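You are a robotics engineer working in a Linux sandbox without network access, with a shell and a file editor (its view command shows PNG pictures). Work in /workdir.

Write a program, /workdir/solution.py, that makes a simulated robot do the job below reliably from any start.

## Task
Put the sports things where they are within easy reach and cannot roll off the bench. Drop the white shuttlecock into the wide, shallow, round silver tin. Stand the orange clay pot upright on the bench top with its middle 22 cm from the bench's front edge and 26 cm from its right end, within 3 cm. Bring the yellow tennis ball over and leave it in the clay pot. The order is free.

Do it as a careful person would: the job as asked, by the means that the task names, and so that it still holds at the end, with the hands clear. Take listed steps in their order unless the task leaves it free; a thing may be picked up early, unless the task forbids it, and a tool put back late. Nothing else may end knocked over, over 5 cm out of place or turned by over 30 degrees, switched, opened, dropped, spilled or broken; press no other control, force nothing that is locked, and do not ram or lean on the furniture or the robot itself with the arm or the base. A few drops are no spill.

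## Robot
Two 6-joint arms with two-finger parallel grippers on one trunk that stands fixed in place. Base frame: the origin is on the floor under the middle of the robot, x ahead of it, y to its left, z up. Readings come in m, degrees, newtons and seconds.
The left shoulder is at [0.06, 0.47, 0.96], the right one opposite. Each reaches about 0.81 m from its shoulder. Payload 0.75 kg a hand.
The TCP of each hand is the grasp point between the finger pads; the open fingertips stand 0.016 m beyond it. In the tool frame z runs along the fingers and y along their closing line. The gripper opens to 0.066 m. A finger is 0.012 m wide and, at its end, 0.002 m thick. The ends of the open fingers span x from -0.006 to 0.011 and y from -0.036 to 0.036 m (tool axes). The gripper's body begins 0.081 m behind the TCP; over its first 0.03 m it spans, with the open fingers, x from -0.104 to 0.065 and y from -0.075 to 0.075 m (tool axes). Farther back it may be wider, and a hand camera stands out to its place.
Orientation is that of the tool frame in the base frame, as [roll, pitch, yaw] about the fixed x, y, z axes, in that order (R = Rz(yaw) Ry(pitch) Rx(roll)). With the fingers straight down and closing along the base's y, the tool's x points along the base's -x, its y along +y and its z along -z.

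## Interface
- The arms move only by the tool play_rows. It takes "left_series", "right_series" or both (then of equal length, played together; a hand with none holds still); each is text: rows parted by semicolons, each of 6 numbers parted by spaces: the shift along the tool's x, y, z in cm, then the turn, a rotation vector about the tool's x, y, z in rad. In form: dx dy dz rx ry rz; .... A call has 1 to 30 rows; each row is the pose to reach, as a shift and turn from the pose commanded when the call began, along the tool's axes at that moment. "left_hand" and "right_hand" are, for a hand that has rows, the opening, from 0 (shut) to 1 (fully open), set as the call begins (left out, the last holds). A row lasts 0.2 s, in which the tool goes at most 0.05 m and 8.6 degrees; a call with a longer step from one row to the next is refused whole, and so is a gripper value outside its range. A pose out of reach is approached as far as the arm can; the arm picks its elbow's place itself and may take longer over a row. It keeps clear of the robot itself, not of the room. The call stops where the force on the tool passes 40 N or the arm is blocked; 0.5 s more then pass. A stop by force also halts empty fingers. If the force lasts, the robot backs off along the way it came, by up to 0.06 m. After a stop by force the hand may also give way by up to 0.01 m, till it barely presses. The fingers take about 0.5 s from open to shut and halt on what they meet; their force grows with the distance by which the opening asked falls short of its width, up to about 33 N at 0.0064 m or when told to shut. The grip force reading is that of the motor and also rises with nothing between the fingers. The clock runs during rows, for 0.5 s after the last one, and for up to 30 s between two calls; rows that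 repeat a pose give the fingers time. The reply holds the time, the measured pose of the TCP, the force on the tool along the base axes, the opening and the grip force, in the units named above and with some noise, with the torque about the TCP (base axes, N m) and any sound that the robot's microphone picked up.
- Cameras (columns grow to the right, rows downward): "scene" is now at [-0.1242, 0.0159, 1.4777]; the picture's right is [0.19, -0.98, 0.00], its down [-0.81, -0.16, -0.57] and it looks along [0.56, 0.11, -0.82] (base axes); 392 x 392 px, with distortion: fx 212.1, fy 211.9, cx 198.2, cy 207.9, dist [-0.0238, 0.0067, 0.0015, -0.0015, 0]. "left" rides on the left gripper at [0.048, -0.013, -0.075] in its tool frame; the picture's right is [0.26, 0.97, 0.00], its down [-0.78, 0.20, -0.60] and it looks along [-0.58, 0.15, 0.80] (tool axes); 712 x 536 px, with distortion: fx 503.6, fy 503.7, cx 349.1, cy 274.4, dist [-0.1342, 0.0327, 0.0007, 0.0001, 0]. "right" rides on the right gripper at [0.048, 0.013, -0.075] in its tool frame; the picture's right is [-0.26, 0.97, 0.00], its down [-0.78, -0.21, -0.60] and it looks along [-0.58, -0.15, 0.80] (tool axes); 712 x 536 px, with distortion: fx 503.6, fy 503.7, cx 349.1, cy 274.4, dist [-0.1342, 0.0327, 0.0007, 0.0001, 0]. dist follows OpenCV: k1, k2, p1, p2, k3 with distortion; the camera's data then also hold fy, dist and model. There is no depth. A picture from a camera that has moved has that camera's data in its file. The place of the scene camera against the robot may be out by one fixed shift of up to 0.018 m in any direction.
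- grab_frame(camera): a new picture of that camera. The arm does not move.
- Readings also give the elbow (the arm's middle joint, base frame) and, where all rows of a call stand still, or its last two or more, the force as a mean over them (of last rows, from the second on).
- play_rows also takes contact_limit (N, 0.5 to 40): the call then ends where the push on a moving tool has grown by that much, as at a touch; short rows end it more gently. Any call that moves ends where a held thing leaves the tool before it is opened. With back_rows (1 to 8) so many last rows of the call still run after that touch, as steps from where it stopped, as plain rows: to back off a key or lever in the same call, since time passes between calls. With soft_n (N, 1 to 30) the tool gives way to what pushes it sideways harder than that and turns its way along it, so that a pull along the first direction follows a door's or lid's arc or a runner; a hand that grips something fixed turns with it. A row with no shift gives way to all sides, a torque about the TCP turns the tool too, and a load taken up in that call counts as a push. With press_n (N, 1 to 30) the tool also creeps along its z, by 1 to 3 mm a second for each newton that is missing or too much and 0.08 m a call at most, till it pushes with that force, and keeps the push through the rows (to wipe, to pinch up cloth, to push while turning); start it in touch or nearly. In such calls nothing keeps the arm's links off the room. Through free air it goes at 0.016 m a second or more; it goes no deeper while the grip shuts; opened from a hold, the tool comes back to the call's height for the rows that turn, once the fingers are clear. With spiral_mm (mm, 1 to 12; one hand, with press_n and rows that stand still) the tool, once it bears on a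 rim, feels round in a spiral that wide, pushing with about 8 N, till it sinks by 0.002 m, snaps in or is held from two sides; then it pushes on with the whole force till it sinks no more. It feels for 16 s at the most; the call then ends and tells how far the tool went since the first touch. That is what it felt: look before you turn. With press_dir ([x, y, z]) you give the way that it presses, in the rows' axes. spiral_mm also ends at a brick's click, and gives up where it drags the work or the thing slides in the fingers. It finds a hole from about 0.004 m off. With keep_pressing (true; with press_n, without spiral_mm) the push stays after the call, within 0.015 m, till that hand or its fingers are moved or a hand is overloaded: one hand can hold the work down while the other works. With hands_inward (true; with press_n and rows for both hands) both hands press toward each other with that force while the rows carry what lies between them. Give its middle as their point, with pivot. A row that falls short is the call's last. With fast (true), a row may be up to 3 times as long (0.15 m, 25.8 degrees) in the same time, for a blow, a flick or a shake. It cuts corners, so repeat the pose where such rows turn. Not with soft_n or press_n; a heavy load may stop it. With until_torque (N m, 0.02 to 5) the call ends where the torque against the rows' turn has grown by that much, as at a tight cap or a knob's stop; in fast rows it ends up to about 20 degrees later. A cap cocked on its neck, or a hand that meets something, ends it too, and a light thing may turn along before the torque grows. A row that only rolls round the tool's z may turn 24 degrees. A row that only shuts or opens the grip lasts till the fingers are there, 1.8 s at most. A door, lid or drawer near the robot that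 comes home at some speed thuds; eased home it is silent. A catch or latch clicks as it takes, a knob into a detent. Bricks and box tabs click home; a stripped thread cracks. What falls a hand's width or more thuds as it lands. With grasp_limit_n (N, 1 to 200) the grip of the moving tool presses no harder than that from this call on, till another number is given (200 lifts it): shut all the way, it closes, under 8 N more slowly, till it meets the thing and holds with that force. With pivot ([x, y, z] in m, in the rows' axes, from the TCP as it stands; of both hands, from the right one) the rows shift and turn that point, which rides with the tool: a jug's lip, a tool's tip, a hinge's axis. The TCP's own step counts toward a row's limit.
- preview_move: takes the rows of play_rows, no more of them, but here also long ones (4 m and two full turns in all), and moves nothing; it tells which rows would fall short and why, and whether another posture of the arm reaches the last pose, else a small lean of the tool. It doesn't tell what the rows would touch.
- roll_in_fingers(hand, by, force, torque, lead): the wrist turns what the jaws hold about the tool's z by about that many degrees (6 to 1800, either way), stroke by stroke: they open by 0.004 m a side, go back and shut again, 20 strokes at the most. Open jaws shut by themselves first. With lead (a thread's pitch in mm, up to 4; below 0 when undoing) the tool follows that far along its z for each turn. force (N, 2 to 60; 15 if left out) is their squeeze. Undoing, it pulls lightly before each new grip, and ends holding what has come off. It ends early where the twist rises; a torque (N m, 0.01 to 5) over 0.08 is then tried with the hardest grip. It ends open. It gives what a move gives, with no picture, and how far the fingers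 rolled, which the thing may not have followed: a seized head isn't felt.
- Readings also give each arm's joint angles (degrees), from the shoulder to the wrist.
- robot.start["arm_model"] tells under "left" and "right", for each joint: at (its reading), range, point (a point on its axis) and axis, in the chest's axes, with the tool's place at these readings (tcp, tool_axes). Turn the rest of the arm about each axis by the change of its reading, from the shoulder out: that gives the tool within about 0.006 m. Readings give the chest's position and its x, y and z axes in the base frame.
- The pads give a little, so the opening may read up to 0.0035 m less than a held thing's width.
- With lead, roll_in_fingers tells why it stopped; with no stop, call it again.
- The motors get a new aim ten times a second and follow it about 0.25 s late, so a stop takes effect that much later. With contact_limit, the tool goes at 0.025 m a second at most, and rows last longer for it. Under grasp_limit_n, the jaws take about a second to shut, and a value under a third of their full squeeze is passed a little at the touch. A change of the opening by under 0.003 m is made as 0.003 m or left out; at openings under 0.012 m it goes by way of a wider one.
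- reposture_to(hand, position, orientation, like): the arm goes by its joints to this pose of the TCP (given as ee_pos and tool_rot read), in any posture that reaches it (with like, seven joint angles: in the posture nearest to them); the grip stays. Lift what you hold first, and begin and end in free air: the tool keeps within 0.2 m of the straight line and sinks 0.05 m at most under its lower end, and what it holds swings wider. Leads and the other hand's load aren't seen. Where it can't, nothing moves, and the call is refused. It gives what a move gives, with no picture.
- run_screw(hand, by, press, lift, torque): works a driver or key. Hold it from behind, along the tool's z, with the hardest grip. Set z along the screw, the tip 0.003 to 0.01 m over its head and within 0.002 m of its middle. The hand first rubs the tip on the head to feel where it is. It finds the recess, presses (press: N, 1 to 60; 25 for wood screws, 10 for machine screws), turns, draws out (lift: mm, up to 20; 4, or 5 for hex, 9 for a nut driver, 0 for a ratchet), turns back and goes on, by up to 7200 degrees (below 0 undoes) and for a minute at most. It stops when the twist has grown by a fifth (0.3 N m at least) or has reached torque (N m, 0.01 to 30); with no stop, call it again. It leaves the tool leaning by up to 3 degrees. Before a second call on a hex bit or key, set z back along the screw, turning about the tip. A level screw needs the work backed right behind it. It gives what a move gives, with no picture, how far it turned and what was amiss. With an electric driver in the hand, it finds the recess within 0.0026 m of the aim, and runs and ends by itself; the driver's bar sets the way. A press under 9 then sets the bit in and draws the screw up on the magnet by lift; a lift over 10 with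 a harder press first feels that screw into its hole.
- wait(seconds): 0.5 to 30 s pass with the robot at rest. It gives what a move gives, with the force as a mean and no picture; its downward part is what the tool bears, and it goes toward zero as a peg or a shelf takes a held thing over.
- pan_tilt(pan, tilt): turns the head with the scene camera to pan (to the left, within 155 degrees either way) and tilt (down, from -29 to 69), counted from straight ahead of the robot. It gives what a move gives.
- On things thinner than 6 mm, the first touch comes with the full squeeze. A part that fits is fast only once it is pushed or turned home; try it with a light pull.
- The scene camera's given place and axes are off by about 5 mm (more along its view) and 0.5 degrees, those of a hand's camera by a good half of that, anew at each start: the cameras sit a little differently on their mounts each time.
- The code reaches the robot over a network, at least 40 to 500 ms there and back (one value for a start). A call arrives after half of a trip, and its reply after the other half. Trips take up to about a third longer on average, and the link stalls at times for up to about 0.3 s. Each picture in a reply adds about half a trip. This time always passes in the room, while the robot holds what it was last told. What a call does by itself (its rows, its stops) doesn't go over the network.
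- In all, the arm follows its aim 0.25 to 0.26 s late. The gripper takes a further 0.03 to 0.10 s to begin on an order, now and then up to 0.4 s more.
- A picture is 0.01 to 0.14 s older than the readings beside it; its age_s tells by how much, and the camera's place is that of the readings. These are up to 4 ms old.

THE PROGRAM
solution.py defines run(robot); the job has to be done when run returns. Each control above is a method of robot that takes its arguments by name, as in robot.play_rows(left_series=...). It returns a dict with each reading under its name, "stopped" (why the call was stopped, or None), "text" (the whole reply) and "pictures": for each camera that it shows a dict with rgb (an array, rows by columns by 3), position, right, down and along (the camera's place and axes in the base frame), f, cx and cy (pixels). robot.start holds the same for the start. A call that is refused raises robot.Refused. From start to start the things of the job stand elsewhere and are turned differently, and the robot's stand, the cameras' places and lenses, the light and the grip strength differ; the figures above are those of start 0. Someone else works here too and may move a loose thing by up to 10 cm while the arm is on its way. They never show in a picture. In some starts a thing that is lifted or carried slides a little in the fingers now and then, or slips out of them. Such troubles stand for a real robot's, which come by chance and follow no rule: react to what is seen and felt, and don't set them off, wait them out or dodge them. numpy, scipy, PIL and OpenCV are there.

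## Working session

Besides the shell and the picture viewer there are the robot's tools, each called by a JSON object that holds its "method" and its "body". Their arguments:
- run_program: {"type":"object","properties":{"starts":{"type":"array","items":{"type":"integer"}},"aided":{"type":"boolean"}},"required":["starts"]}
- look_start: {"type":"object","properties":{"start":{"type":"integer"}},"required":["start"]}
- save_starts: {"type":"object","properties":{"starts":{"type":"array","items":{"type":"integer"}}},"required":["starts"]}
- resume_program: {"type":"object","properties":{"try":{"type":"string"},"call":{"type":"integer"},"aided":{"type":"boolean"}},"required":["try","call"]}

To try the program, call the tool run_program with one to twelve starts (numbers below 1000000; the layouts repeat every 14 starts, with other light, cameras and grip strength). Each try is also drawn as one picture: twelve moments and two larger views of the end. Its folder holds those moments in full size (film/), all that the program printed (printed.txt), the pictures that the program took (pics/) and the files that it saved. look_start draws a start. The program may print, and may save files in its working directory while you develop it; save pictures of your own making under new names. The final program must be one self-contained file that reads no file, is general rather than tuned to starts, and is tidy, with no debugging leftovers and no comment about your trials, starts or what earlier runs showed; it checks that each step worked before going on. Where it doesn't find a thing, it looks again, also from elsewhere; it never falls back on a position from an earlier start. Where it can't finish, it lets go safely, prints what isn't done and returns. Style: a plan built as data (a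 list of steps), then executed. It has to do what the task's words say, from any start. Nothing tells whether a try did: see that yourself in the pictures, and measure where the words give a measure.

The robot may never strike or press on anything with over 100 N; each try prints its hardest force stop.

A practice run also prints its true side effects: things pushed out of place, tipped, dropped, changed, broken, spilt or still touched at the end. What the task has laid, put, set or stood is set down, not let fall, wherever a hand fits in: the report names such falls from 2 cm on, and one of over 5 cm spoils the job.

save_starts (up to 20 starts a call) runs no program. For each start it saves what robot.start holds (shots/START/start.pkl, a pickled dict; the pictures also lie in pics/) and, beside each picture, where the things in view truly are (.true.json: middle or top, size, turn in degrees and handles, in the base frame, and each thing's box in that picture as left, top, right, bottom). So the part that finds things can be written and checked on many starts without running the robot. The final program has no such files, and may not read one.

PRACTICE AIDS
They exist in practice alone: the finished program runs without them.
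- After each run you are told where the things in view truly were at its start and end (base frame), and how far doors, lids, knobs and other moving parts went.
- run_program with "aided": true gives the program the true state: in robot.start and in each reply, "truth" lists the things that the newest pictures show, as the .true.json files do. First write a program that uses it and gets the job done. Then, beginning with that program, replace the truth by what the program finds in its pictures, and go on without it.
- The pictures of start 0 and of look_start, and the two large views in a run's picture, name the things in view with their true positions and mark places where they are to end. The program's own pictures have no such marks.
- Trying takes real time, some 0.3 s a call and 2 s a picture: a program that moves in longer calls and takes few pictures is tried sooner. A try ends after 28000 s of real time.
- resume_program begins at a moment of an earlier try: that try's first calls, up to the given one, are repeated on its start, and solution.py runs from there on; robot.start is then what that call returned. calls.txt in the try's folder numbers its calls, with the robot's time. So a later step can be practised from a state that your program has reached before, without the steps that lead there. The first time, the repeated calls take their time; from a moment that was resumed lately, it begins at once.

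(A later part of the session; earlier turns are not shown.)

```bash
cd /workdir; ls; ls src hooks dev; cat build.sh; wc -l src/*.py
```

```text
build.sh
dev
hooks
m1.png
m2.png
pics
runs
shots
solution.py
src
src_v1
src_v2
src_v3
src_v4
start0
dev:
col.py
ctx.sh
fitshape.py
geo.py
grips.py
lib0.py
load.py
mont.py
show.py
t1.py
t10.py
t11.py
t12.py
t13.py
t14.py
t15.py
t16.py
t17.py
t18.py
t19.py
t2.py
t20.py
t21.py
t22.py
t23.py
t24.py
t25.py
t26.py
t3.py
t4.py
t5.py
t6.py
t7.py
t8.py
t9.py
tips.py
tr.sh
vis0.py

hooks:
drop_ball.py
paths.py
sweep.py

src:
a_model.py
b_vision.py
c_hand.py
d_job.py
z_debug.py
#!/bin/bash
cd /workdir
if [ "$1" = final ]; then cat src/[a-y]_*.py > solution.py; else cat src/[a-z]_*.py > solution.py; fi
python3 -m py_compile solution.py && rm -rf __pycache__
  140 src/a_model.py
  251 src/b_vision.py
  271 src/c_hand.py
  407 src/d_job.py
   65 src/z_debug.py
 1134 total
```

```bash
cd /workdir; cat src/a_model.py src/c_hand.py
```

```text
"""Puts the shuttlecock into the tin, stands the clay pot on its mark and leaves the ball in it.

The head camera finds the bench's edges and the things on it. A hand camera then guides each grip
and each setting down. After every step the bench is looked over again, and whatever does not hold
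is done anew. Lengths are in metres and angles in degrees.
"""
from dataclasses import dataclass
from itertools import product
from operator import itemgetter

import cv2
import numpy as np
from scipy.ndimage import gaussian_filter1d, map_coordinates
from scipy.optimize import least_squares
from scipy.spatial.transform import Rotation

UP = np.array([0.0, 0.0, 1.0])
BENCH_HEIGHT = 0.86
BENCH_DEPTH = 0.56
BENCH_SEARCHED = 1.0  # how far from the bench's right end things are looked for
PADS = np.array([0.0033, 0.0, 0.0])  # the middle of the finger pads, in the tool's axes


class Setback(Exception):
    """An attempt has failed; the hands are made safe and the bench is looked over again."""


def norm(vector):
    return np.linalg.norm(vector, axis=-1)


def unit(vector):
    return vector / np.maximum(norm(vector), 1e-9)[..., None]


def ramp(value, zero, one):
    return np.clip((value - zero) / (one - zero), 0, 1)


def turn(degrees):
    """The rotation matrix of a rotation vector."""
    return Rotation.from_rotvec(degrees, degrees=True).as_matrix()


def on_bench(xy, height=0.0):
    return np.array([xy[0], xy[1], BENCH_HEIGHT + height])


# ---------------------------------------------------------------------------------- the things

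class Thing:
    """A round thing, given by its colour and its (height, radius) pairs from foot to top.

    A search has to reach its least score to count. A vessel has a floor; what is carried has a squeeze and
    the range of widths that the fingers read when they hold it.
    """

    CELL = 0.001

    def __init__(self, name, colour, least, profile, floor=None, squeeze=None, held_widths=None):
        self.name, self.colour, self.least, self.profile = name, colour, least, np.array(profile)
        self.floor, self.squeeze, self.held_widths = floor, squeeze, held_widths
        self.height, self.radius = self.profile.max(axis=0)
        corners = np.vstack([self.profile, self.profile[::-1] * [1, -1]])
        grid = np.dstack(np.mgrid[-0.1:0.25:self.CELL, 0:0.15:self.CELL])
        distance = np.full(grid.shape[:2], np.inf)
        for a, side in zip(corners, np.roll(corners, -1, axis=0) - corners):
            share = np.clip((grid - a) @ side / max(side @ side, 1e-12), 0, 1)
            distance = np.minimum(distance, norm(grid - a - share[..., None] * side))
        inside = grid[..., 1] < np.interp(grid[..., 0], *self.profile.T, left=-1, right=-1)
        self.distance = np.where(inside, -distance, distance)


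@dataclass
class Body:
    """A thing at a place: the middle of its foot, and its axis."""

    thing: Thing
    foot: np.ndarray
    axis: np.ndarray

    def at(self, height):
        return self.foot + height * self.axis

    @property
    def middle(self):
        return self.at(self.thing.height / 2)

    @property
    def upright(self):
        return self.axis[2] > 0.8

    @property
    def bottom(self):
        return self.rings()[..., 2].min()

    def moved(self, shift, rotation=np.eye(3), pivot=0.0):
        return Body(self.thing, rotation @ (self.foot - pivot) + pivot + shift, rotation @ self.axis)

    def rings(self):
        across = unit(np.cross(self.axis, np.eye(3)[np.argmin(abs(self.axis))]))
        angles = np.linspace(0, 2 * np.pi, 48, endpoint=False)[:, None]
        circle = np.cos(angles) * across + np.sin(angles) * np.cross(self.axis, across)
        return np.array([self.at(height) + radius * circle for height, radius in self.thing.profile])

    def distance(self, points):
        """How far the points lie outside the body (below zero: inside)."""
        along = (points - self.foot) @ self.axis
        out = norm(points - self.foot - along[..., None] * self.axis)
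        cells = [(along + 0.1) / Thing.CELL, out / Thing.CELL]
        return map_coordinates(self.thing.distance, cells, order=1, mode="nearest")

    def miss(self, eye, rays):
        """By how much each ray passes the body by; zero on its outline."""
        depths = (rays @ (self.middle - eye))[:, None] + np.arange(-0.075, 0.075, 0.0015)
        return self.distance(eye + rays[:, None] * depths[..., None]).min(axis=1)


BALL = Thing("tennis ball", "yellow", 0.48,
             [(0.033 * (1 - np.cos(a)), 0.033 * np.sin(a)) for a in np.linspace(0, np.pi, 25)],
             squeeze=25, held_widths=(0.048, 0.0648))
SHUTTLECOCK = Thing("shuttlecock", "white", 0.39, [(0, 0.0325), (0.06, 0.013), (0.075, 0.013), (0.084, 0.008)],
                    squeeze=15, held_widths=(0.014, 0.045))
POT = Thing("clay pot", "clay", 0.3, [(0, 0.035), (0.079, 0.046), (0.0795, 0.052), (0.095, 0.052)],
            floor=0.007, squeeze=200, held_widths=(0.0012, 0.02))
TIN = Thing("tin", "steel", 0.5, [(0, 0.066), (0.06, 0.069)], floor=0.005)
TIN_MOUTH = Thing("tin's mouth", "steel", 0.5, [(0.058, 0.069), (0.06, 0.069)])
JUG = Thing("jug", "clear", 0.35, [(0, 0.04), (0.13, 0.046)])


def standing(thing, xy):
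    return Body(thing, on_bench(xy), UP)


def lying(thing, xy, heading):
    """The thing on its side with its middle over xy and its top end toward the heading."""
    slope = min(np.arctan2(thing.profile[0, 1] - radius, height) for height, radius in thing.profile[1:])
    body = Body(thing, np.zeros(3), turn([0, 0, heading]) @ [np.cos(slope), 0, -np.sin(slope)])
    return body.moved(on_bench(xy) - [*body.middle[:2], body.bottom])


# -------------------------------------------------------------------------------------- moving

SHOULDERS = {"left": np.array([0.06, 0.47, 0.96]), "right": np.array([0.06, -0.47, 0.96])}
PARKED = {"left": np.array([0.22, 0.55, 1.15]), "right": np.array([0.22, -0.40, 1.15])}
UPPER_ARM, FOREARM, WRIST_TO_TCP = 0.306, 0.3, 0.2
CAMERA = np.array([0.048, 0.0, -0.075])
FULL_OPENING = 0.066
MOST_ROWS = 30
FREE, CARRYING, CREEPING = 0.035, 0.018, 0.006  # the longest step of a row
FRICTION, TOUCH = 6.0, 7.0  # newtons that a sinking hand reads in free air, and more when it bears on something


@dataclass
class Pose:
    position: np.ndarray
    rotation: np.ndarray

    @property
    def pointing(self):
        return self.rotation[:, 2]

    @property
    def sideways(self):
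        return self.rotation[:, 1]

    @property
    def forward(self):
        return np.cross(self.sideways, UP)

    def shifted(self, shift):
        return Pose(self.position + shift, self.rotation)

    def toward(self, other, share):
        twist = Rotation.from_matrix(other.rotation @ self.rotation.T).as_rotvec(degrees=True)
        return Pose(self.position + share * (other.position - self.position), turn(share * twist) @ self.rotation)

    def points(self, local):
        return self.position + local @ self.rotation.T

    def carry(self, held):
        """A body given in the tool's axes, in those of the base."""
        return held.moved(self.position, self.rotation)

    def take(self, body):
        """A body given in the base's axes, in those of the tool."""
        return body.moved(-self.position).moved(0, self.rotation.T)


def aimed(yaw, tilt):
    """The tool's rotation with a level closing line and the fingers leaning by tilt toward yaw."""
    return turn([0, 0, yaw]) @ turn([0, 180 - tilt, 0])


def finger(side, width, length=0.065):
    """Points on one wedge-shaped finger, in the tool's axes."""
    return PADS + [[across * (0.006 + 0.3 * back), side * (width / 2 + outer * (0.003 + 0.4 * back)), 0.016 - back]
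                   for back in np.linspace(0, length, 4) for across in (-1, 1) for outer in (0, 1)]


GRIPPER_BODY = np.array(
    [*product((-0.03, 0.03), np.linspace(-0.08, 0.08, 5), (-0.065, -0.1)),
     *product((0.065,), (-0.03, 0.0, 0.03), (-0.065, -0.11)),
     *product((-0.07, -0.11), (-0.03, 0.03), (-0.081, -0.15)),
     *product((-0.045, 0.045), (-0.045, 0.045), (-0.15, -0.2, -0.24))])


def hand_points(width):
    return np.vstack([finger(-1, width), finger(1, width), GRIPPER_BODY])


def clearance(points, obstacles):
    """The least distance of the points from the obstacles."""
    return min((body.distance(points.reshape(-1, 3)).min() for body in obstacles), default=np.inf)


def crowding(room):
    """The cost of passing at that distance from something."""
    return np.inf if room < 0.002 else 6 * ramp(room, 0.035, 0.0) ** 2


class Hand:
    """One arm with its gripper and camera."""

    def __init__(self, robot, side, readings):
        self.robot, self.side, self.readings = robot, side, readings
        self.held = None  # the body between the fingers, in the tool's axes
        self.lean = np.zeros(3)  # by how much upright things seem to lean to this hand's camera
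        self.offsets = []  # of the camera from its given place, one for each picture that told
        self.reach = 0.592  # of the wrist; the straighter the arm, the more its friction reads as force
        self.level = 0.0  # by how much the bench top seems higher to this hand than it is
        self.wood = None

    @property
    def pose(self):
        rotation = Rotation.from_euler("xyz", self.readings[f"{self.side}_tool_rot"], degrees=True)
        return Pose(np.array(self.readings[f"{self.side}_ee_pos"], float), rotation.as_matrix())

    @property
    def width(self):
        return self.readings[f"{self.side}_gripper_width"]

    @property
    def push(self):
        """The upward force on the tool, the joints' friction included."""
        return self.readings[f"{self.side}_ft_force"][2]

    def heading(self, point):
        x, y = point[:2] - SHOULDERS[self.side][:2]
        return np.degrees(np.arctan2(y, x))

    def wrist(self, pose):
        """Where the wrist is in that pose, from the shoulder."""
        return pose.position - WRIST_TO_TCP * pose.pointing - SHOULDERS[self.side]

    def strain(self, pose):
        """The cost of a pose: none well within reach, infinite beyond it."""
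        wrist = self.wrist(pose)
        span = norm(wrist)
        if not 0.16 < span < self.reach:
            return np.inf
        bend = np.arccos((span ** 2 + FOREARM ** 2 - UPPER_ARM ** 2) / (2 * span * FOREARM))
        rise = np.arcsin(wrist[2] / span) - bend
        forearm = np.r_[np.cos(rise) * unit(wrist[:2]), np.sin(rise)]
        if forearm @ pose.pointing < np.cos(np.radians(123)):
            return np.inf
        return 4 * ramp(span, self.reach - 0.055, self.reach) ** 2

    def play(self, rows, **options):
        series = ";".join(" ".join(f"{value:.4f}" for value in row) for row in rows)
        try:
            reply = self.robot.play_rows(**{f"{self.side}_series": series}, **options)
        except self.robot.Refused as refusal:
            raise Setback(f"a move was refused: {refusal}") from refusal
        self.readings.update(reply)
        emptied = "left the tool" in (reply["stopped"] or "")
        if self.held and (emptied or not self.grips(self.held.thing)):
            thing, self.held = self.held.thing, None
            raise Setback(f"the {thing.name} slipped out of the fingers")
        if reply["stopped"] and not emptied:
            if norm(self.wrist(self.pose)) > self.reach - 0.05:
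                self.reach = max(self.reach - 0.015, 0.545)
            raise Setback(f"the {self.side} hand was stopped: {reply['stopped']}")

    def step(self, goal, pace):
        """One straight, eased move from where the hand is read to be; tells whether its rows went all the way."""
        here = self.pose
        shift = here.rotation.T @ (goal.position - here.position)
        twist = Rotation.from_matrix(here.rotation.T @ goal.rotation).as_rotvec()
        needed = int(np.ceil(1.3 * max(norm(shift) / pace, norm(twist) / min(0.12, 5 * pace), 0.1)))
        count = min(needed, MOST_ROWS - 1)
        times = np.arange(1, count + 1) / count
        shares = np.r_[times - 0.3 * np.sin(2 * np.pi * times) / (2 * np.pi), 1] * count / needed
        self.play(shares[:, None] * np.r_[100 * shift, twist])
        return count == needed

    def move(self, goal, pace, within):
        """Moves to the pose, and makes up for what the soft joints fall short; within may be one for each tool axis."""
        for _ in range(4):
            if self.step(goal, pace) and norm((self.pose.position - goal.position) @ goal.rotation / within) < 1:
                return
        if norm(self.pose.position - goal.position) > max(0.02, 2 * np.max(within)):
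            raise Setback(f"the {self.side} hand did not get where it was sent")

    def lower(self, goal):
        """Goes down to the pose in short steps, or until the hand bears on something."""
        pushes = []
        for _ in range(8):
            height = self.pose.position[2] - goal.position[2]
            if height < 0.002 or (pushes and pushes[-1] > max(pushes[0], FRICTION) + TOUCH):
                return
            self.step(goal.shifted(max(height - 0.012, 0) * UP), CREEPING)
            pushes.append(self.push)

    def set_fingers(self, width, squeeze=200):
        self.play(np.zeros((6, 6)), grasp_limit_n=squeeze, **{f"{self.side}_hand": min(width / FULL_OPENING, 1.0)})

    def grips(self, thing):
        return thing.held_widths[0] < self.width < thing.held_widths[1]

    def cost(self, poses, obstacles, width, held=None):
        """How awkward it is to pass through these poses."""
        strain = max(self.strain(pose) for pose in poses)
        if strain == np.inf:
            return strain
        local = hand_points(width)
        if held:
            local = np.vstack([local, held.rings()[:, ::4].reshape(-1, 3)])
        points = np.vstack([pose.points(local) for pose in poses])
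        over_bench = min(pose.points(GRIPPER_BODY)[:, 2].min() for pose in poses) - BENCH_HEIGHT
        return strain + crowding(min(clearance(points, obstacles), over_bench))

    def travel(self, goal, obstacles, within=0.005):
        """Goes to the pose by the shortest way that keeps clear: straight, round or over what is there."""
        here = self.pose
        aside = unit(np.cross(goal.position - here.position, UP))
        top = max(here.position[2], goal.position[2])
        level = [[here.toward(goal, share).shifted(swing * aside)]
                 for share in (0.2, 0.5, 0.8) for swing in (-0.14, -0.09, -0.045, 0.045, 0.09, 0.14)]
        over = [[end.shifted((top + lift - end.position[2]) * UP - back * end.forward)
                 for end, back in zip((here, goal), backs)]
                for lift in (0.0, 0.04, 0.08, 0.13) for backs in product((0.0, 0.05), repeat=2)]
        # What is carried up rises first, so that it also clears a vessel that has been moved into its way.
        routes = over if self.held and top > here.position[2] + 0.04 else [[], *level, *over]

        def price(route):
            corners = [here, *route, goal]
            poses = [a.toward(b, share) for a, b in zip(corners, corners[1:]) for share in np.arange(1, 9) / 8]
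            steps = np.diff([corner.position for corner in corners], axis=0)
            length = norm(steps * [1, 1, 3 if self.held else 1]).sum()
            blocked = 100 - 50 * max(corner.position[2] for corner in corners)  # if none is clear, go high
            return 10 * length + min(self.cost(poses, obstacles, self.width, self.held), blocked)

        for corner in [*min(routes, key=price), goal]:
            start = self.pose
            legs = round(norm(corner.position - start.position) / 0.06) if self.held else 1  # to keep the height
            for leg in range(1, legs):
                self.step(start.toward(corner, leg / legs), CARRYING)
            self.move(corner, CARRYING if self.held else FREE, within if corner is goal else 0.012)

    def look(self):
        """A picture from the hand's camera, set right by the fingertips and by the lean seen last."""
        view = View(self.robot.grab_frame(camera=self.side)["pictures"][self.side], self.wood)
        self.wood, pose = view.wood, self.pose
        if not self.held and self.width > FULL_OPENING - 0.001:
            offset = camera_offset(view, pose.position, pose.rotation)
            self.offsets += [] if offset is None else [offset]
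        if self.offsets:
            view.eye += pose.rotation @ np.median(self.offsets, axis=0)
        for side in (-1, 1):
            view.hide(pose.points(finger(side, self.width, 0.055)), margin=10)
        view.eye = pose.position + turn(-self.lean) @ (view.eye - pose.position)
        view.axes = view.axes @ turn(self.lean)
        return view

    def accept(self, matches):
        """The body of the best match, if that is a good one; its lean is noted for the next look."""
        match = max(matches, key=lambda match: match.good * match.support)
        if not match.good:
            return None
        self.lean += match.lean
        return match.body

    def track(self, view, body):
        """The resting body as this hand's view shows it, or None if it is not about there."""
        return self.accept([fit(view, body, self.pose.position, 0.006, 2.5, reach) for reach in (0.008, 0.02)])

    def find(self, view, body):
        """Like track, for a thing that may have been moved or toppled."""
        found, score = search(view, body.thing, body.middle, 0.16)
        guesses = [body, body.moved((found.middle - body.middle) * [1, 1, 0])] if score > 0.3 else [body]
        return self.accept([fit_at_rest(view, guess, self.pose.position, 0.006, 2.5, 0.016) for guess in guesses])

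    def check_hold(self):
        """Sees how the held thing now sits in the fingers; returns the view with that thing left out."""
        view, pose = self.look(), self.pose
        body = pose.carry(self.held)
        match = fit(view, body, pose.position, 0.006, 8, reach=0.012, slide=0.006)
        if match.good and match.support > 0.8:
            body = match.body.moved(0, turn(match.lean), pose.position)
            self.held = pose.take(body)
        view.hide(body.rings())
        return view

    def hide_in(self, view, bias):
        """Leaves the hand, its forearm and what it holds out of a view from the head."""
        pose = self.pose
        ends = np.array([self.readings[f"{self.side}_elbow"], SHOULDERS[self.side] + self.wrist(pose)])
        parts = [pose.points(hand_points(self.width)), ends[:, None] + 0.05 * np.vstack([np.eye(3), -np.eye(3)])]
        for points in parts + ([pose.carry(self.held).rings()] if self.held else []):
            view.hide(points - bias, margin=2)
```

```bash
cd /workdir; cat src/d_job.py
```

```text
# ------------------------------------------------------------------------------------- the job

@dataclass(frozen=True)
class Step:
    """Put a thing into a vessel, or stand it at a mark: so far from the bench's front edge and right end."""

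    thing: Thing
    into: Thing = None
    mark: tuple = None

    def __str__(self):
        return f"{self.thing.name} " + (f"into the {self.into.name}" if self.into else "onto its mark")


PLAN = [
    Step(SHUTTLECOCK, into=TIN),
    Step(POT, mark=(0.22, 0.26)),
    Step(BALL, into=POT),
]
MARK_TOLERANCE = 0.013
ATTEMPTS = 7  # for each step
HEAD_POSES = [(0, 48), (-18, 54), (30, 45)]  # pan and tilt
LOOKOUTS = [("right", [0.42, -0.36, 1.15], 80), ("left", [0.42, 0.42, 1.15], -80), ("left", [0.36, 0.4, 1.15], 45)]
BETWEEN_THE_ARMS = np.array([0.32, 0.0, BENCH_HEIGHT])
TILTS = range(0, 51, 5)
SWINGS = range(-75, 76, 15)
# The stops on the way into a grip: how far short of it, and how exactly along the tool's axes. The camera
# looks again at each. The ball is as wide as the open fingers.
STAGES = {
    SHUTTLECOCK: [(0.045, 0.005), (0, (0.004, 0.004, 0.003))],
    POT: [(0.05, 0.005), (0.02, 0.004), (0, (0.006, 0.006, 0.0025))],
    BALL: [(0.045, 0.005), (0.024, (0.004, 0.002, 0.005)), (0.016, (0.004, 0.0015, 0.005)), (0, 0.004)],
}
CARRY_GAP = 0.028  # between a carried thing and what it passes over


def grip_pose(body, rotation, wall):
    """The pose that takes the ball round its middle, the pot by its collar, the shuttlecock by its cork."""
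    if body.thing is POT:  # the fingertips stay above the ledge inside, on which the pot would hang askew
        return Pose(body.at(0.085) + rotation @ [-0.008, wall * 0.0495, -0.016], rotation)
    point, short = (body.middle, 0.008) if body.thing is BALL else (body.at(0.069), 0.005)
    return Pose(point - rotation @ (PADS + [0, 0, short]), rotation)


def viewing_pose(body, rotation):
    """A pose over all loose things from which the camera sees the body just beyond the fingertips."""
    height = BENCH_HEIGHT + max(0.145, body.thing.height + 0.09)
    line = rotation @ [-np.sin(np.radians(25)), 0, np.cos(np.radians(25))]
    eye = rotation @ CAMERA
    return Pose(body.middle + line * (height - body.middle[2] + eye[2]) / line[2] - eye, rotation)


def resting_pose(held, rotation, target):
    """The pose that leaves the held thing on the bench at a point, or as deep in a vessel as the fingers fit."""
    body = held.moved(0, rotation)
    if not isinstance(target, Body):
        return Pose(target - [*body.at(0.01)[:2], body.bottom], rotation)
    if target.thing is POT:
        centre = (body.middle + rotation @ [0.004, 0, -0.025]) / 2
        return Pose(target.at(POT.height - 0.007 + 0.018 * norm(rotation[:2, 2])) - centre * [1, 1, 0], rotation)
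    gap = 0.003 if body.upright else 0.018
    return Pose(target.at(target.thing.floor + gap) - [*body.middle[:2], body.bottom], rotation)


def hovering_pose(held, rotation, target, gap=CARRY_GAP):
    """The pose over the resting one in which the held thing clears the bench or the vessel's rim."""
    rest = resting_pose(held, rotation, target)
    level = target.at(target.thing.height)[2] if isinstance(target, Body) else target[2]
    return rest.shifted((level + gap - rest.carry(held).bottom) * UP)


def sight(view, thing, bench, slack=0.0, others=()):
    """The thing as a view of the bench shows it apart from the others, or None.

    The view's height may be out by the slack.
    """
    def free(xy):
        return np.all([bench.holds(xy), *(norm(xy - body.middle[:2]) > body.thing.radius for body in others)], axis=0)

    guess, score = search(view, TIN_MOUTH if thing is TIN else thing, bench.point(0.28, 0.55), 0.65, free)
    if score < thing.least:
        return None
    match = fit_at_rest(view, guess, guess.foot, slack, 0)
    return Body(thing, match.body.foot, match.body.axis) if match.good and match.support > 0.65 else None


def shows_inside(view, thing, vessel):
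    grid = np.mgrid[-1:1:0.08, -1:1:0.08].reshape(2, -1).T
    mouth = grid[norm(grid) < 0.85] * vessel.thing.radius
    share = view.covered(thing.colour, vessel.at(vessel.thing.height) + np.c_[mouth, np.zeros(len(mouth))])
    return vessel.upright and share > (0.1 if vessel.thing is TIN else 0.03)  # the tin has glints


class Job:
    def __init__(self, robot, plan):
        self.robot, self.plan = robot, plan
        self.readings = dict(robot.start)
        self.hands = {side: Hand(robot, side, self.readings) for side in SHOULDERS}
        self.bench = None
        self.sighted = {}  # the things as the head camera shows them
        self.bodies = {}  # the same as the hands find them, or should
        self.within = {}  # the vessel that a thing shows in
        self.put_in = set()  # the things that a hand has let go in their vessels
        self.bias = np.zeros(3)  # from the head camera's places to those of the hands

    # -- looking the bench over

    def obstacles(self, *leaving_out):
        return [body for thing, body in self.bodies.items() if thing not in leaving_out]

    def park(self):
        for side, hand in self.hands.items():
            if norm(hand.pose.position - PARKED[side]) > 0.03:
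                hand.travel(Pose(PARKED[side], aimed(0, 0)), self.obstacles(), within=0.02)

    def head_view(self, pan, tilt):
        if norm(np.subtract(self.readings["head pan, tilt"], (pan, tilt))) > 1:
            self.readings.update(self.robot.pan_tilt(pan=pan, tilt=tilt))
        view = View(self.robot.grab_frame(camera="scene")["pictures"]["scene"])
        for hand in self.hands.values():
            hand.hide_in(view, self.bias)
        return view

    def views(self):
        """Views of the bench, each with its slack: from the head in several poses, then from the hands."""
        for pan, tilt in HEAD_POSES:
            yield self.head_view(pan, tilt), 0.0
        for side, position, yaw in LOOKOUTS if self.bench else []:
            self.hands[side].travel(Pose(np.array(position), aimed(yaw, 0)), self.obstacles(), within=0.02)
            view = self.hands[side].look()
            view.eye -= self.bias
            self.park()
            yield view, 0.015

    def survey(self):
        """Parks the hands and finds the bench and the things, taking further views while some are missing."""
        self.park()
        self.sighted, self.within = {}, {}
        vessels = {step.thing: step.into for step in self.plan if step.into}
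        for view, slack in self.views():
            self.bench = self.bench or find_bench(view)
            if not self.bench:
                continue
            shown = {}
            for thing in (*vessels.values(), JUG, *vessels):
                vessel = shown.get(vessels.get(thing))
                inside = vessel and shows_inside(view, thing, vessel)
                if inside:
                    view.hide(vessel.rings(), margin=1)
                # A glint may look like a thing in a vessel, so one that was not put there is looked for outside.
                body = not (inside and thing in self.put_in) and sight(view, thing, self.bench, slack, shown.values())
                if body:
                    shown[thing] = body
                elif inside:
                    self.within[thing] = vessel.thing
            self.sighted = {thing: body for thing, body in (shown | self.sighted).items() if thing not in self.within}
            self.bodies = {thing: body.moved(self.bias) for thing, body in self.sighted.items()}
            if {*vessels, *vessels.values()} <= {*self.sighted, *self.within}:
                return

    def holds(self, step):
        if step.into:
            return self.within.get(step.thing) is step.into
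        body = self.sighted.get(step.thing)
        return bool(body) and body.upright and norm(body.foot[:2] - self.bench.point(*step.mark)) < MARK_TOLERANCE

    # -- choosing how to do it

    def spot(self, from_front, from_right):
        return on_bench(self.bench.point(from_front, from_right) + self.bias[:2])

    def free_spot(self, thing, near):
        """A place on the bench near the point that is clear of the other things and of the marks."""
        taken = self.obstacles(thing)
        taken += [standing(step.thing, self.spot(*step.mark)) for step in self.plan
                  if step.mark and step.thing is not thing]
        spots = [self.spot(back, left) for back in np.arange(0.09, 0.36, 0.02) for left in np.arange(0.1, 1.0, 0.02)]
        return min(spots, key=lambda spot: 20 * norm(spot - near)
                   + min(crowding(clearance(standing(thing, spot).rings(), taken) - 0.035), 100))

    def choose_rest(self, hand, held, target):
        """The cost and the hand's rotation of the best way to leave the held thing at the target."""
        vessel = target.thing if isinstance(target, Body) else None
        heading = hand.heading(target.foot if vessel else target)
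        obstacles = self.obstacles(held.thing, vessel)
        best = (np.inf, None)
        for tilt, swing in product(range(0, 26, 5) if vessel is POT else TILTS, SWINGS):
            rotation = aimed(heading + swing, tilt)
            if held.thing is BALL:
                cost = tilt / 4 + 10 * ramp(tilt, 15, 25) if vessel else tilt / 15
            else:
                slant = np.degrees(np.arccos(np.clip((rotation @ held.axis)[2], -1, 1)))
                cost = min(slant, abs(slant - 105)) / (5 if vessel else 2)
            cost += abs(swing) / 45
            if cost < best[0]:
                poses = [resting_pose(held, rotation, target), hovering_pose(held, rotation, target)]
                best = min(best, (cost + hand.cost(poses, obstacles, FULL_OPENING), rotation), key=itemgetter(0))
        return best

    def choose_grip(self, body, target, hands):
        """The hand, rotation and wall with which to take the body and bring it to the target, or None."""
        obstacles = self.obstacles(body.thing)
        best = (np.inf, None)
        for hand, tilt, wall in product(hands, TILTS, (-1, 1) if body.thing is POT else (0,)):
            yaws = hand.heading(body.middle) + np.array(SWINGS)
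            if not body.upright:
                yaws = np.degrees(np.arctan2(body.axis[1], body.axis[0])) + np.array([0, 180])
            options = []
            for yaw in yaws:
                grip = grip_pose(body, aimed(yaw, tilt), wall)
                poses = [viewing_pose(body, grip.rotation), grip.shifted(-0.045 * grip.pointing), grip,
                         grip.shifted(0.04 * UP)]
                swing = abs((yaw - hand.heading(body.middle) + 180) % 360 - 180)
                awkward = tilt / 15 + 2 * ramp(tilt, 35, 50) + swing / 45
                options.append((awkward + hand.cost(poses, obstacles, FULL_OPENING), grip))
            cost, grip = min(options, key=itemgetter(0))
            if cost < best[0]:
                cost += self.choose_rest(hand, grip.take(body), target)[0]
                best = min(best, (cost, (hand, grip.rotation, wall)), key=itemgetter(0))
        return best[1]

    # -- taking a thing

    def inspect(self, hand, thing, view):
        """Finds the thing in the hand's view and tells whether it still is as it was thought to be."""
        guess = self.bodies[thing]
        body = hand.find(view, guess)
        if not body:
            raise Setback(f"the {thing.name} does not show where it was")
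        self.bodies[thing] = body
        return norm((body.middle - guess.middle)[:2]) < 0.025 and body.axis @ guess.axis > 0.9

    def approach(self, thing, target):
        """Brings a hand to where it sees the thing well, following it if it has been moved."""
        hands = self.hands.values()
        for _ in range(4):
            choice = self.choose_grip(self.bodies[thing], target, hands)
            if not choice:
                raise Setback(f"no hand can take the {thing.name} where it is")
            hand, rotation, _ = choice
            hands = [hand]
            hand.travel(viewing_pose(self.bodies[thing], rotation), self.obstacles(), within=0.012)
            if self.inspect(hand, thing, hand.look()):
                return choice
        raise Setback(f"the {thing.name} does not stay in one place")

    def close_in(self, hand, thing, rotation, wall, back, within):
        """Goes to so far short of the grip, anew if the camera then shows the thing somewhat off."""
        for _ in range(3):
            guess = self.bodies[thing]
            grip = grip_pose(guess, rotation, wall)
            hand.move(grip.shifted(-back * grip.pointing), CARRYING if back > 0.03 else CREEPING, within)
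            body = hand.track(hand.look(), guess) if back else guess
            if not body or norm(body.middle - guess.middle) > 0.03:
                break
            self.bodies[thing] = body
            if norm(body.middle - guess.middle) < 0.012:
                return
        raise Setback(f"the {thing.name} is not where the hand came to take it")

    def pick_up(self, thing, target):
        """Takes the thing with a hand that can bring it to the target, and returns that hand."""
        hand, rotation, wall = self.approach(thing, target)
        for back, within in STAGES[thing]:
            self.close_in(hand, thing, rotation, wall, back, within)
        body = self.bodies[thing]
        hand.level = body.bottom - BENCH_HEIGHT
        offset = (body.middle - self.sighted[thing].middle) * [1, 1, 0]
        if norm(offset - self.bias) < 0.03:
            self.bias = offset
        hand.set_fingers(0, thing.squeeze)
        if not hand.grips(thing):
            raise Setback(f"the fingers missed the {thing.name}")
        hand.held = hand.pose.take(self.bodies.pop(thing))
        self.bodies = {other: self.sighted[other].moved(self.bias + hand.level * UP) for other in self.bodies}
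        hand.move(hand.pose.shifted(CARRY_GAP * UP), CREEPING, 0.008)
        hand.check_hold()
        return hand

    # -- leaving it

    def rest_rotation(self, hand, target):
        rotation = self.choose_rest(hand, hand.held, target)[1]
        if rotation is None:
            raise Setback(f"the {hand.held.thing.name} cannot be brought to its place")
        return rotation

    def sight_upright(self, vessel):
        body = sight(self.head_view(*HEAD_POSES[0]), vessel, self.bench)
        return body if body and body.upright else None

    def line_up(self, hand, vessel):
        """Brings the held thing over the vessel, following it if it is moved; returns the hand's rotation."""
        for _ in range(5):
            rotation = self.rest_rotation(hand, self.bodies[vessel])
            hover = hovering_pose(hand.held, rotation, self.bodies[vessel])
            hand.travel(hover, self.obstacles(), 0.006)
            body = self.sight_upright(vessel)
            if not body:  # the hand may hide it from the head
                aside = min((hover.shifted([0, side, 0]) for side in (-0.12, 0.12)),
                            key=lambda pose: hand.cost([pose], self.obstacles(), hand.width, hand.held))
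                hand.travel(aside, self.obstacles(), 0.012)
                body = self.sight_upright(vessel)
            if not body:
                raise Setback(f"the {vessel.name} does not show where it was")
            last, self.sighted[vessel] = self.sighted[vessel], body
            if norm(body.foot - last.foot) < 0.008:
                return rotation
            self.bodies[vessel] = body.moved(self.bias + hand.level * UP)
        raise Setback(f"the {vessel.name} does not stay in one place")

    def put_into(self, hand, vessel):
        rotation = self.line_up(hand, vessel)
        for gap in (0.003, -0.012) if vessel is POT else ():  # the pot leaves the fingers little room
            hand.move(hovering_pose(hand.held, rotation, self.bodies[POT], gap), CREEPING, (0.003, 0.003, 0.006))
            body = hand.track(hand.check_hold(), self.bodies[POT])
            if not body:
                raise Setback("the clay pot does not show round the ball")
            self.bodies[POT] = body
        if vessel is not POT:
            hand.check_hold()
        hand.lower(resting_pose(hand.held, rotation, self.bodies[vessel]))
        self.put_in.add(hand.held.thing)
        self.let_go(hand)

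    def put_down(self, hand, spot):
        target = spot + hand.level * UP
        rotation = self.rest_rotation(hand, target)
        hand.travel(hovering_pose(hand.held, rotation, target), self.obstacles(), 0.004)
        hand.check_hold()
        hand.lower(resting_pose(hand.held, rotation, target))
        self.let_go(hand)

    @staticmethod
    def let_go(hand):
        """Opens the fingers just enough, and draws the hand back and up."""
        held, hand.held = hand.held, None
        hand.set_fingers(FULL_OPENING if held is None else hand.width + 0.024)
        pose = hand.pose
        hand.move(pose.shifted(-0.04 * unit(pose.pointing - UP)), CREEPING, 0.012)
        hand.move(pose.shifted(-0.1 * unit(pose.pointing - 0.3 * UP)), CARRYING, 0.02)
        hand.set_fingers(FULL_OPENING)

    # -- the steps

    def set_aside(self, thing, near):
        spot = self.free_spot(thing, near)
        self.put_down(self.pick_up(thing, spot), spot)

    def attempt(self, step):
        """Does the step, or what has to come before: clearing its mark, or handing its thing to the other arm."""
        for thing in filter(None, (step.thing, step.into)):
            if thing not in self.bodies:
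                raise Setback(f"the {thing.name} is nowhere to be seen")
            if thing.floor and not self.bodies[thing].upright:
                raise Setback(f"the {thing.name} lies on its side")
        target = self.bodies[step.into] if step.into else self.spot(*step.mark)
        for thing in (BALL, SHUTTLECOCK) if step.mark else ():
            if thing in self.bodies and clearance(standing(step.thing, target).rings(), [self.bodies[thing]]) < 0.012:
                return self.set_aside(thing, self.bodies[thing].foot)
        if not self.choose_grip(self.bodies[step.thing], target, self.hands.values()):
            return self.set_aside(step.thing, BETWEEN_THE_ARMS)
        hand = self.pick_up(step.thing, target)
        if step.into:
            return self.put_into(hand, step.into)
        return self.put_down(hand, self.spot(*step.mark))

    def make_safe(self, hand):
        """Sets down what the hand still holds, at a free spot or else right below, and draws the hand up."""
        for tried in range(4):
            try:
                if hand.held:
                    below = on_bench(hand.pose.carry(hand.held).middle, hand.level)
                    if tried < 2:
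                        self.put_down(hand, self.free_spot(hand.held.thing, below))
                        return
                    hand.lower(resting_pose(hand.held, hand.pose.rotation, below))
                if hand.held or hand.width < FULL_OPENING - 0.002 or hand.pose.position[2] < BENCH_HEIGHT + 0.14:
                    self.let_go(hand)
                return
            except Setback as setback:
                print(f"While making the {hand.side} hand safe: {setback}")

    def execute(self):
        """Does the steps that do not hold, until all do or their attempts are spent; returns those left."""
        attempts = dict.fromkeys(self.plan, 0)
        undone = self.plan
        for _ in range((ATTEMPTS + 1) * len(self.plan)):
            try:
                self.survey()
                undone = [step for step in self.plan if not self.holds(step)]
                step = next((step for step in undone if attempts[step] < ATTEMPTS), None)
                if not step:
                    break
                attempts[step] += 1
                self.attempt(step)
            except Setback as setback:
                print(f"Setback: {setback}")
                for hand in self.hands.values():
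                    self.make_safe(hand)
        return undone


def run(robot):
    undone = Job(robot, PLAN).execute()
    print("Not done: " + "; ".join(map(str, undone)) if undone else "All done.")
```

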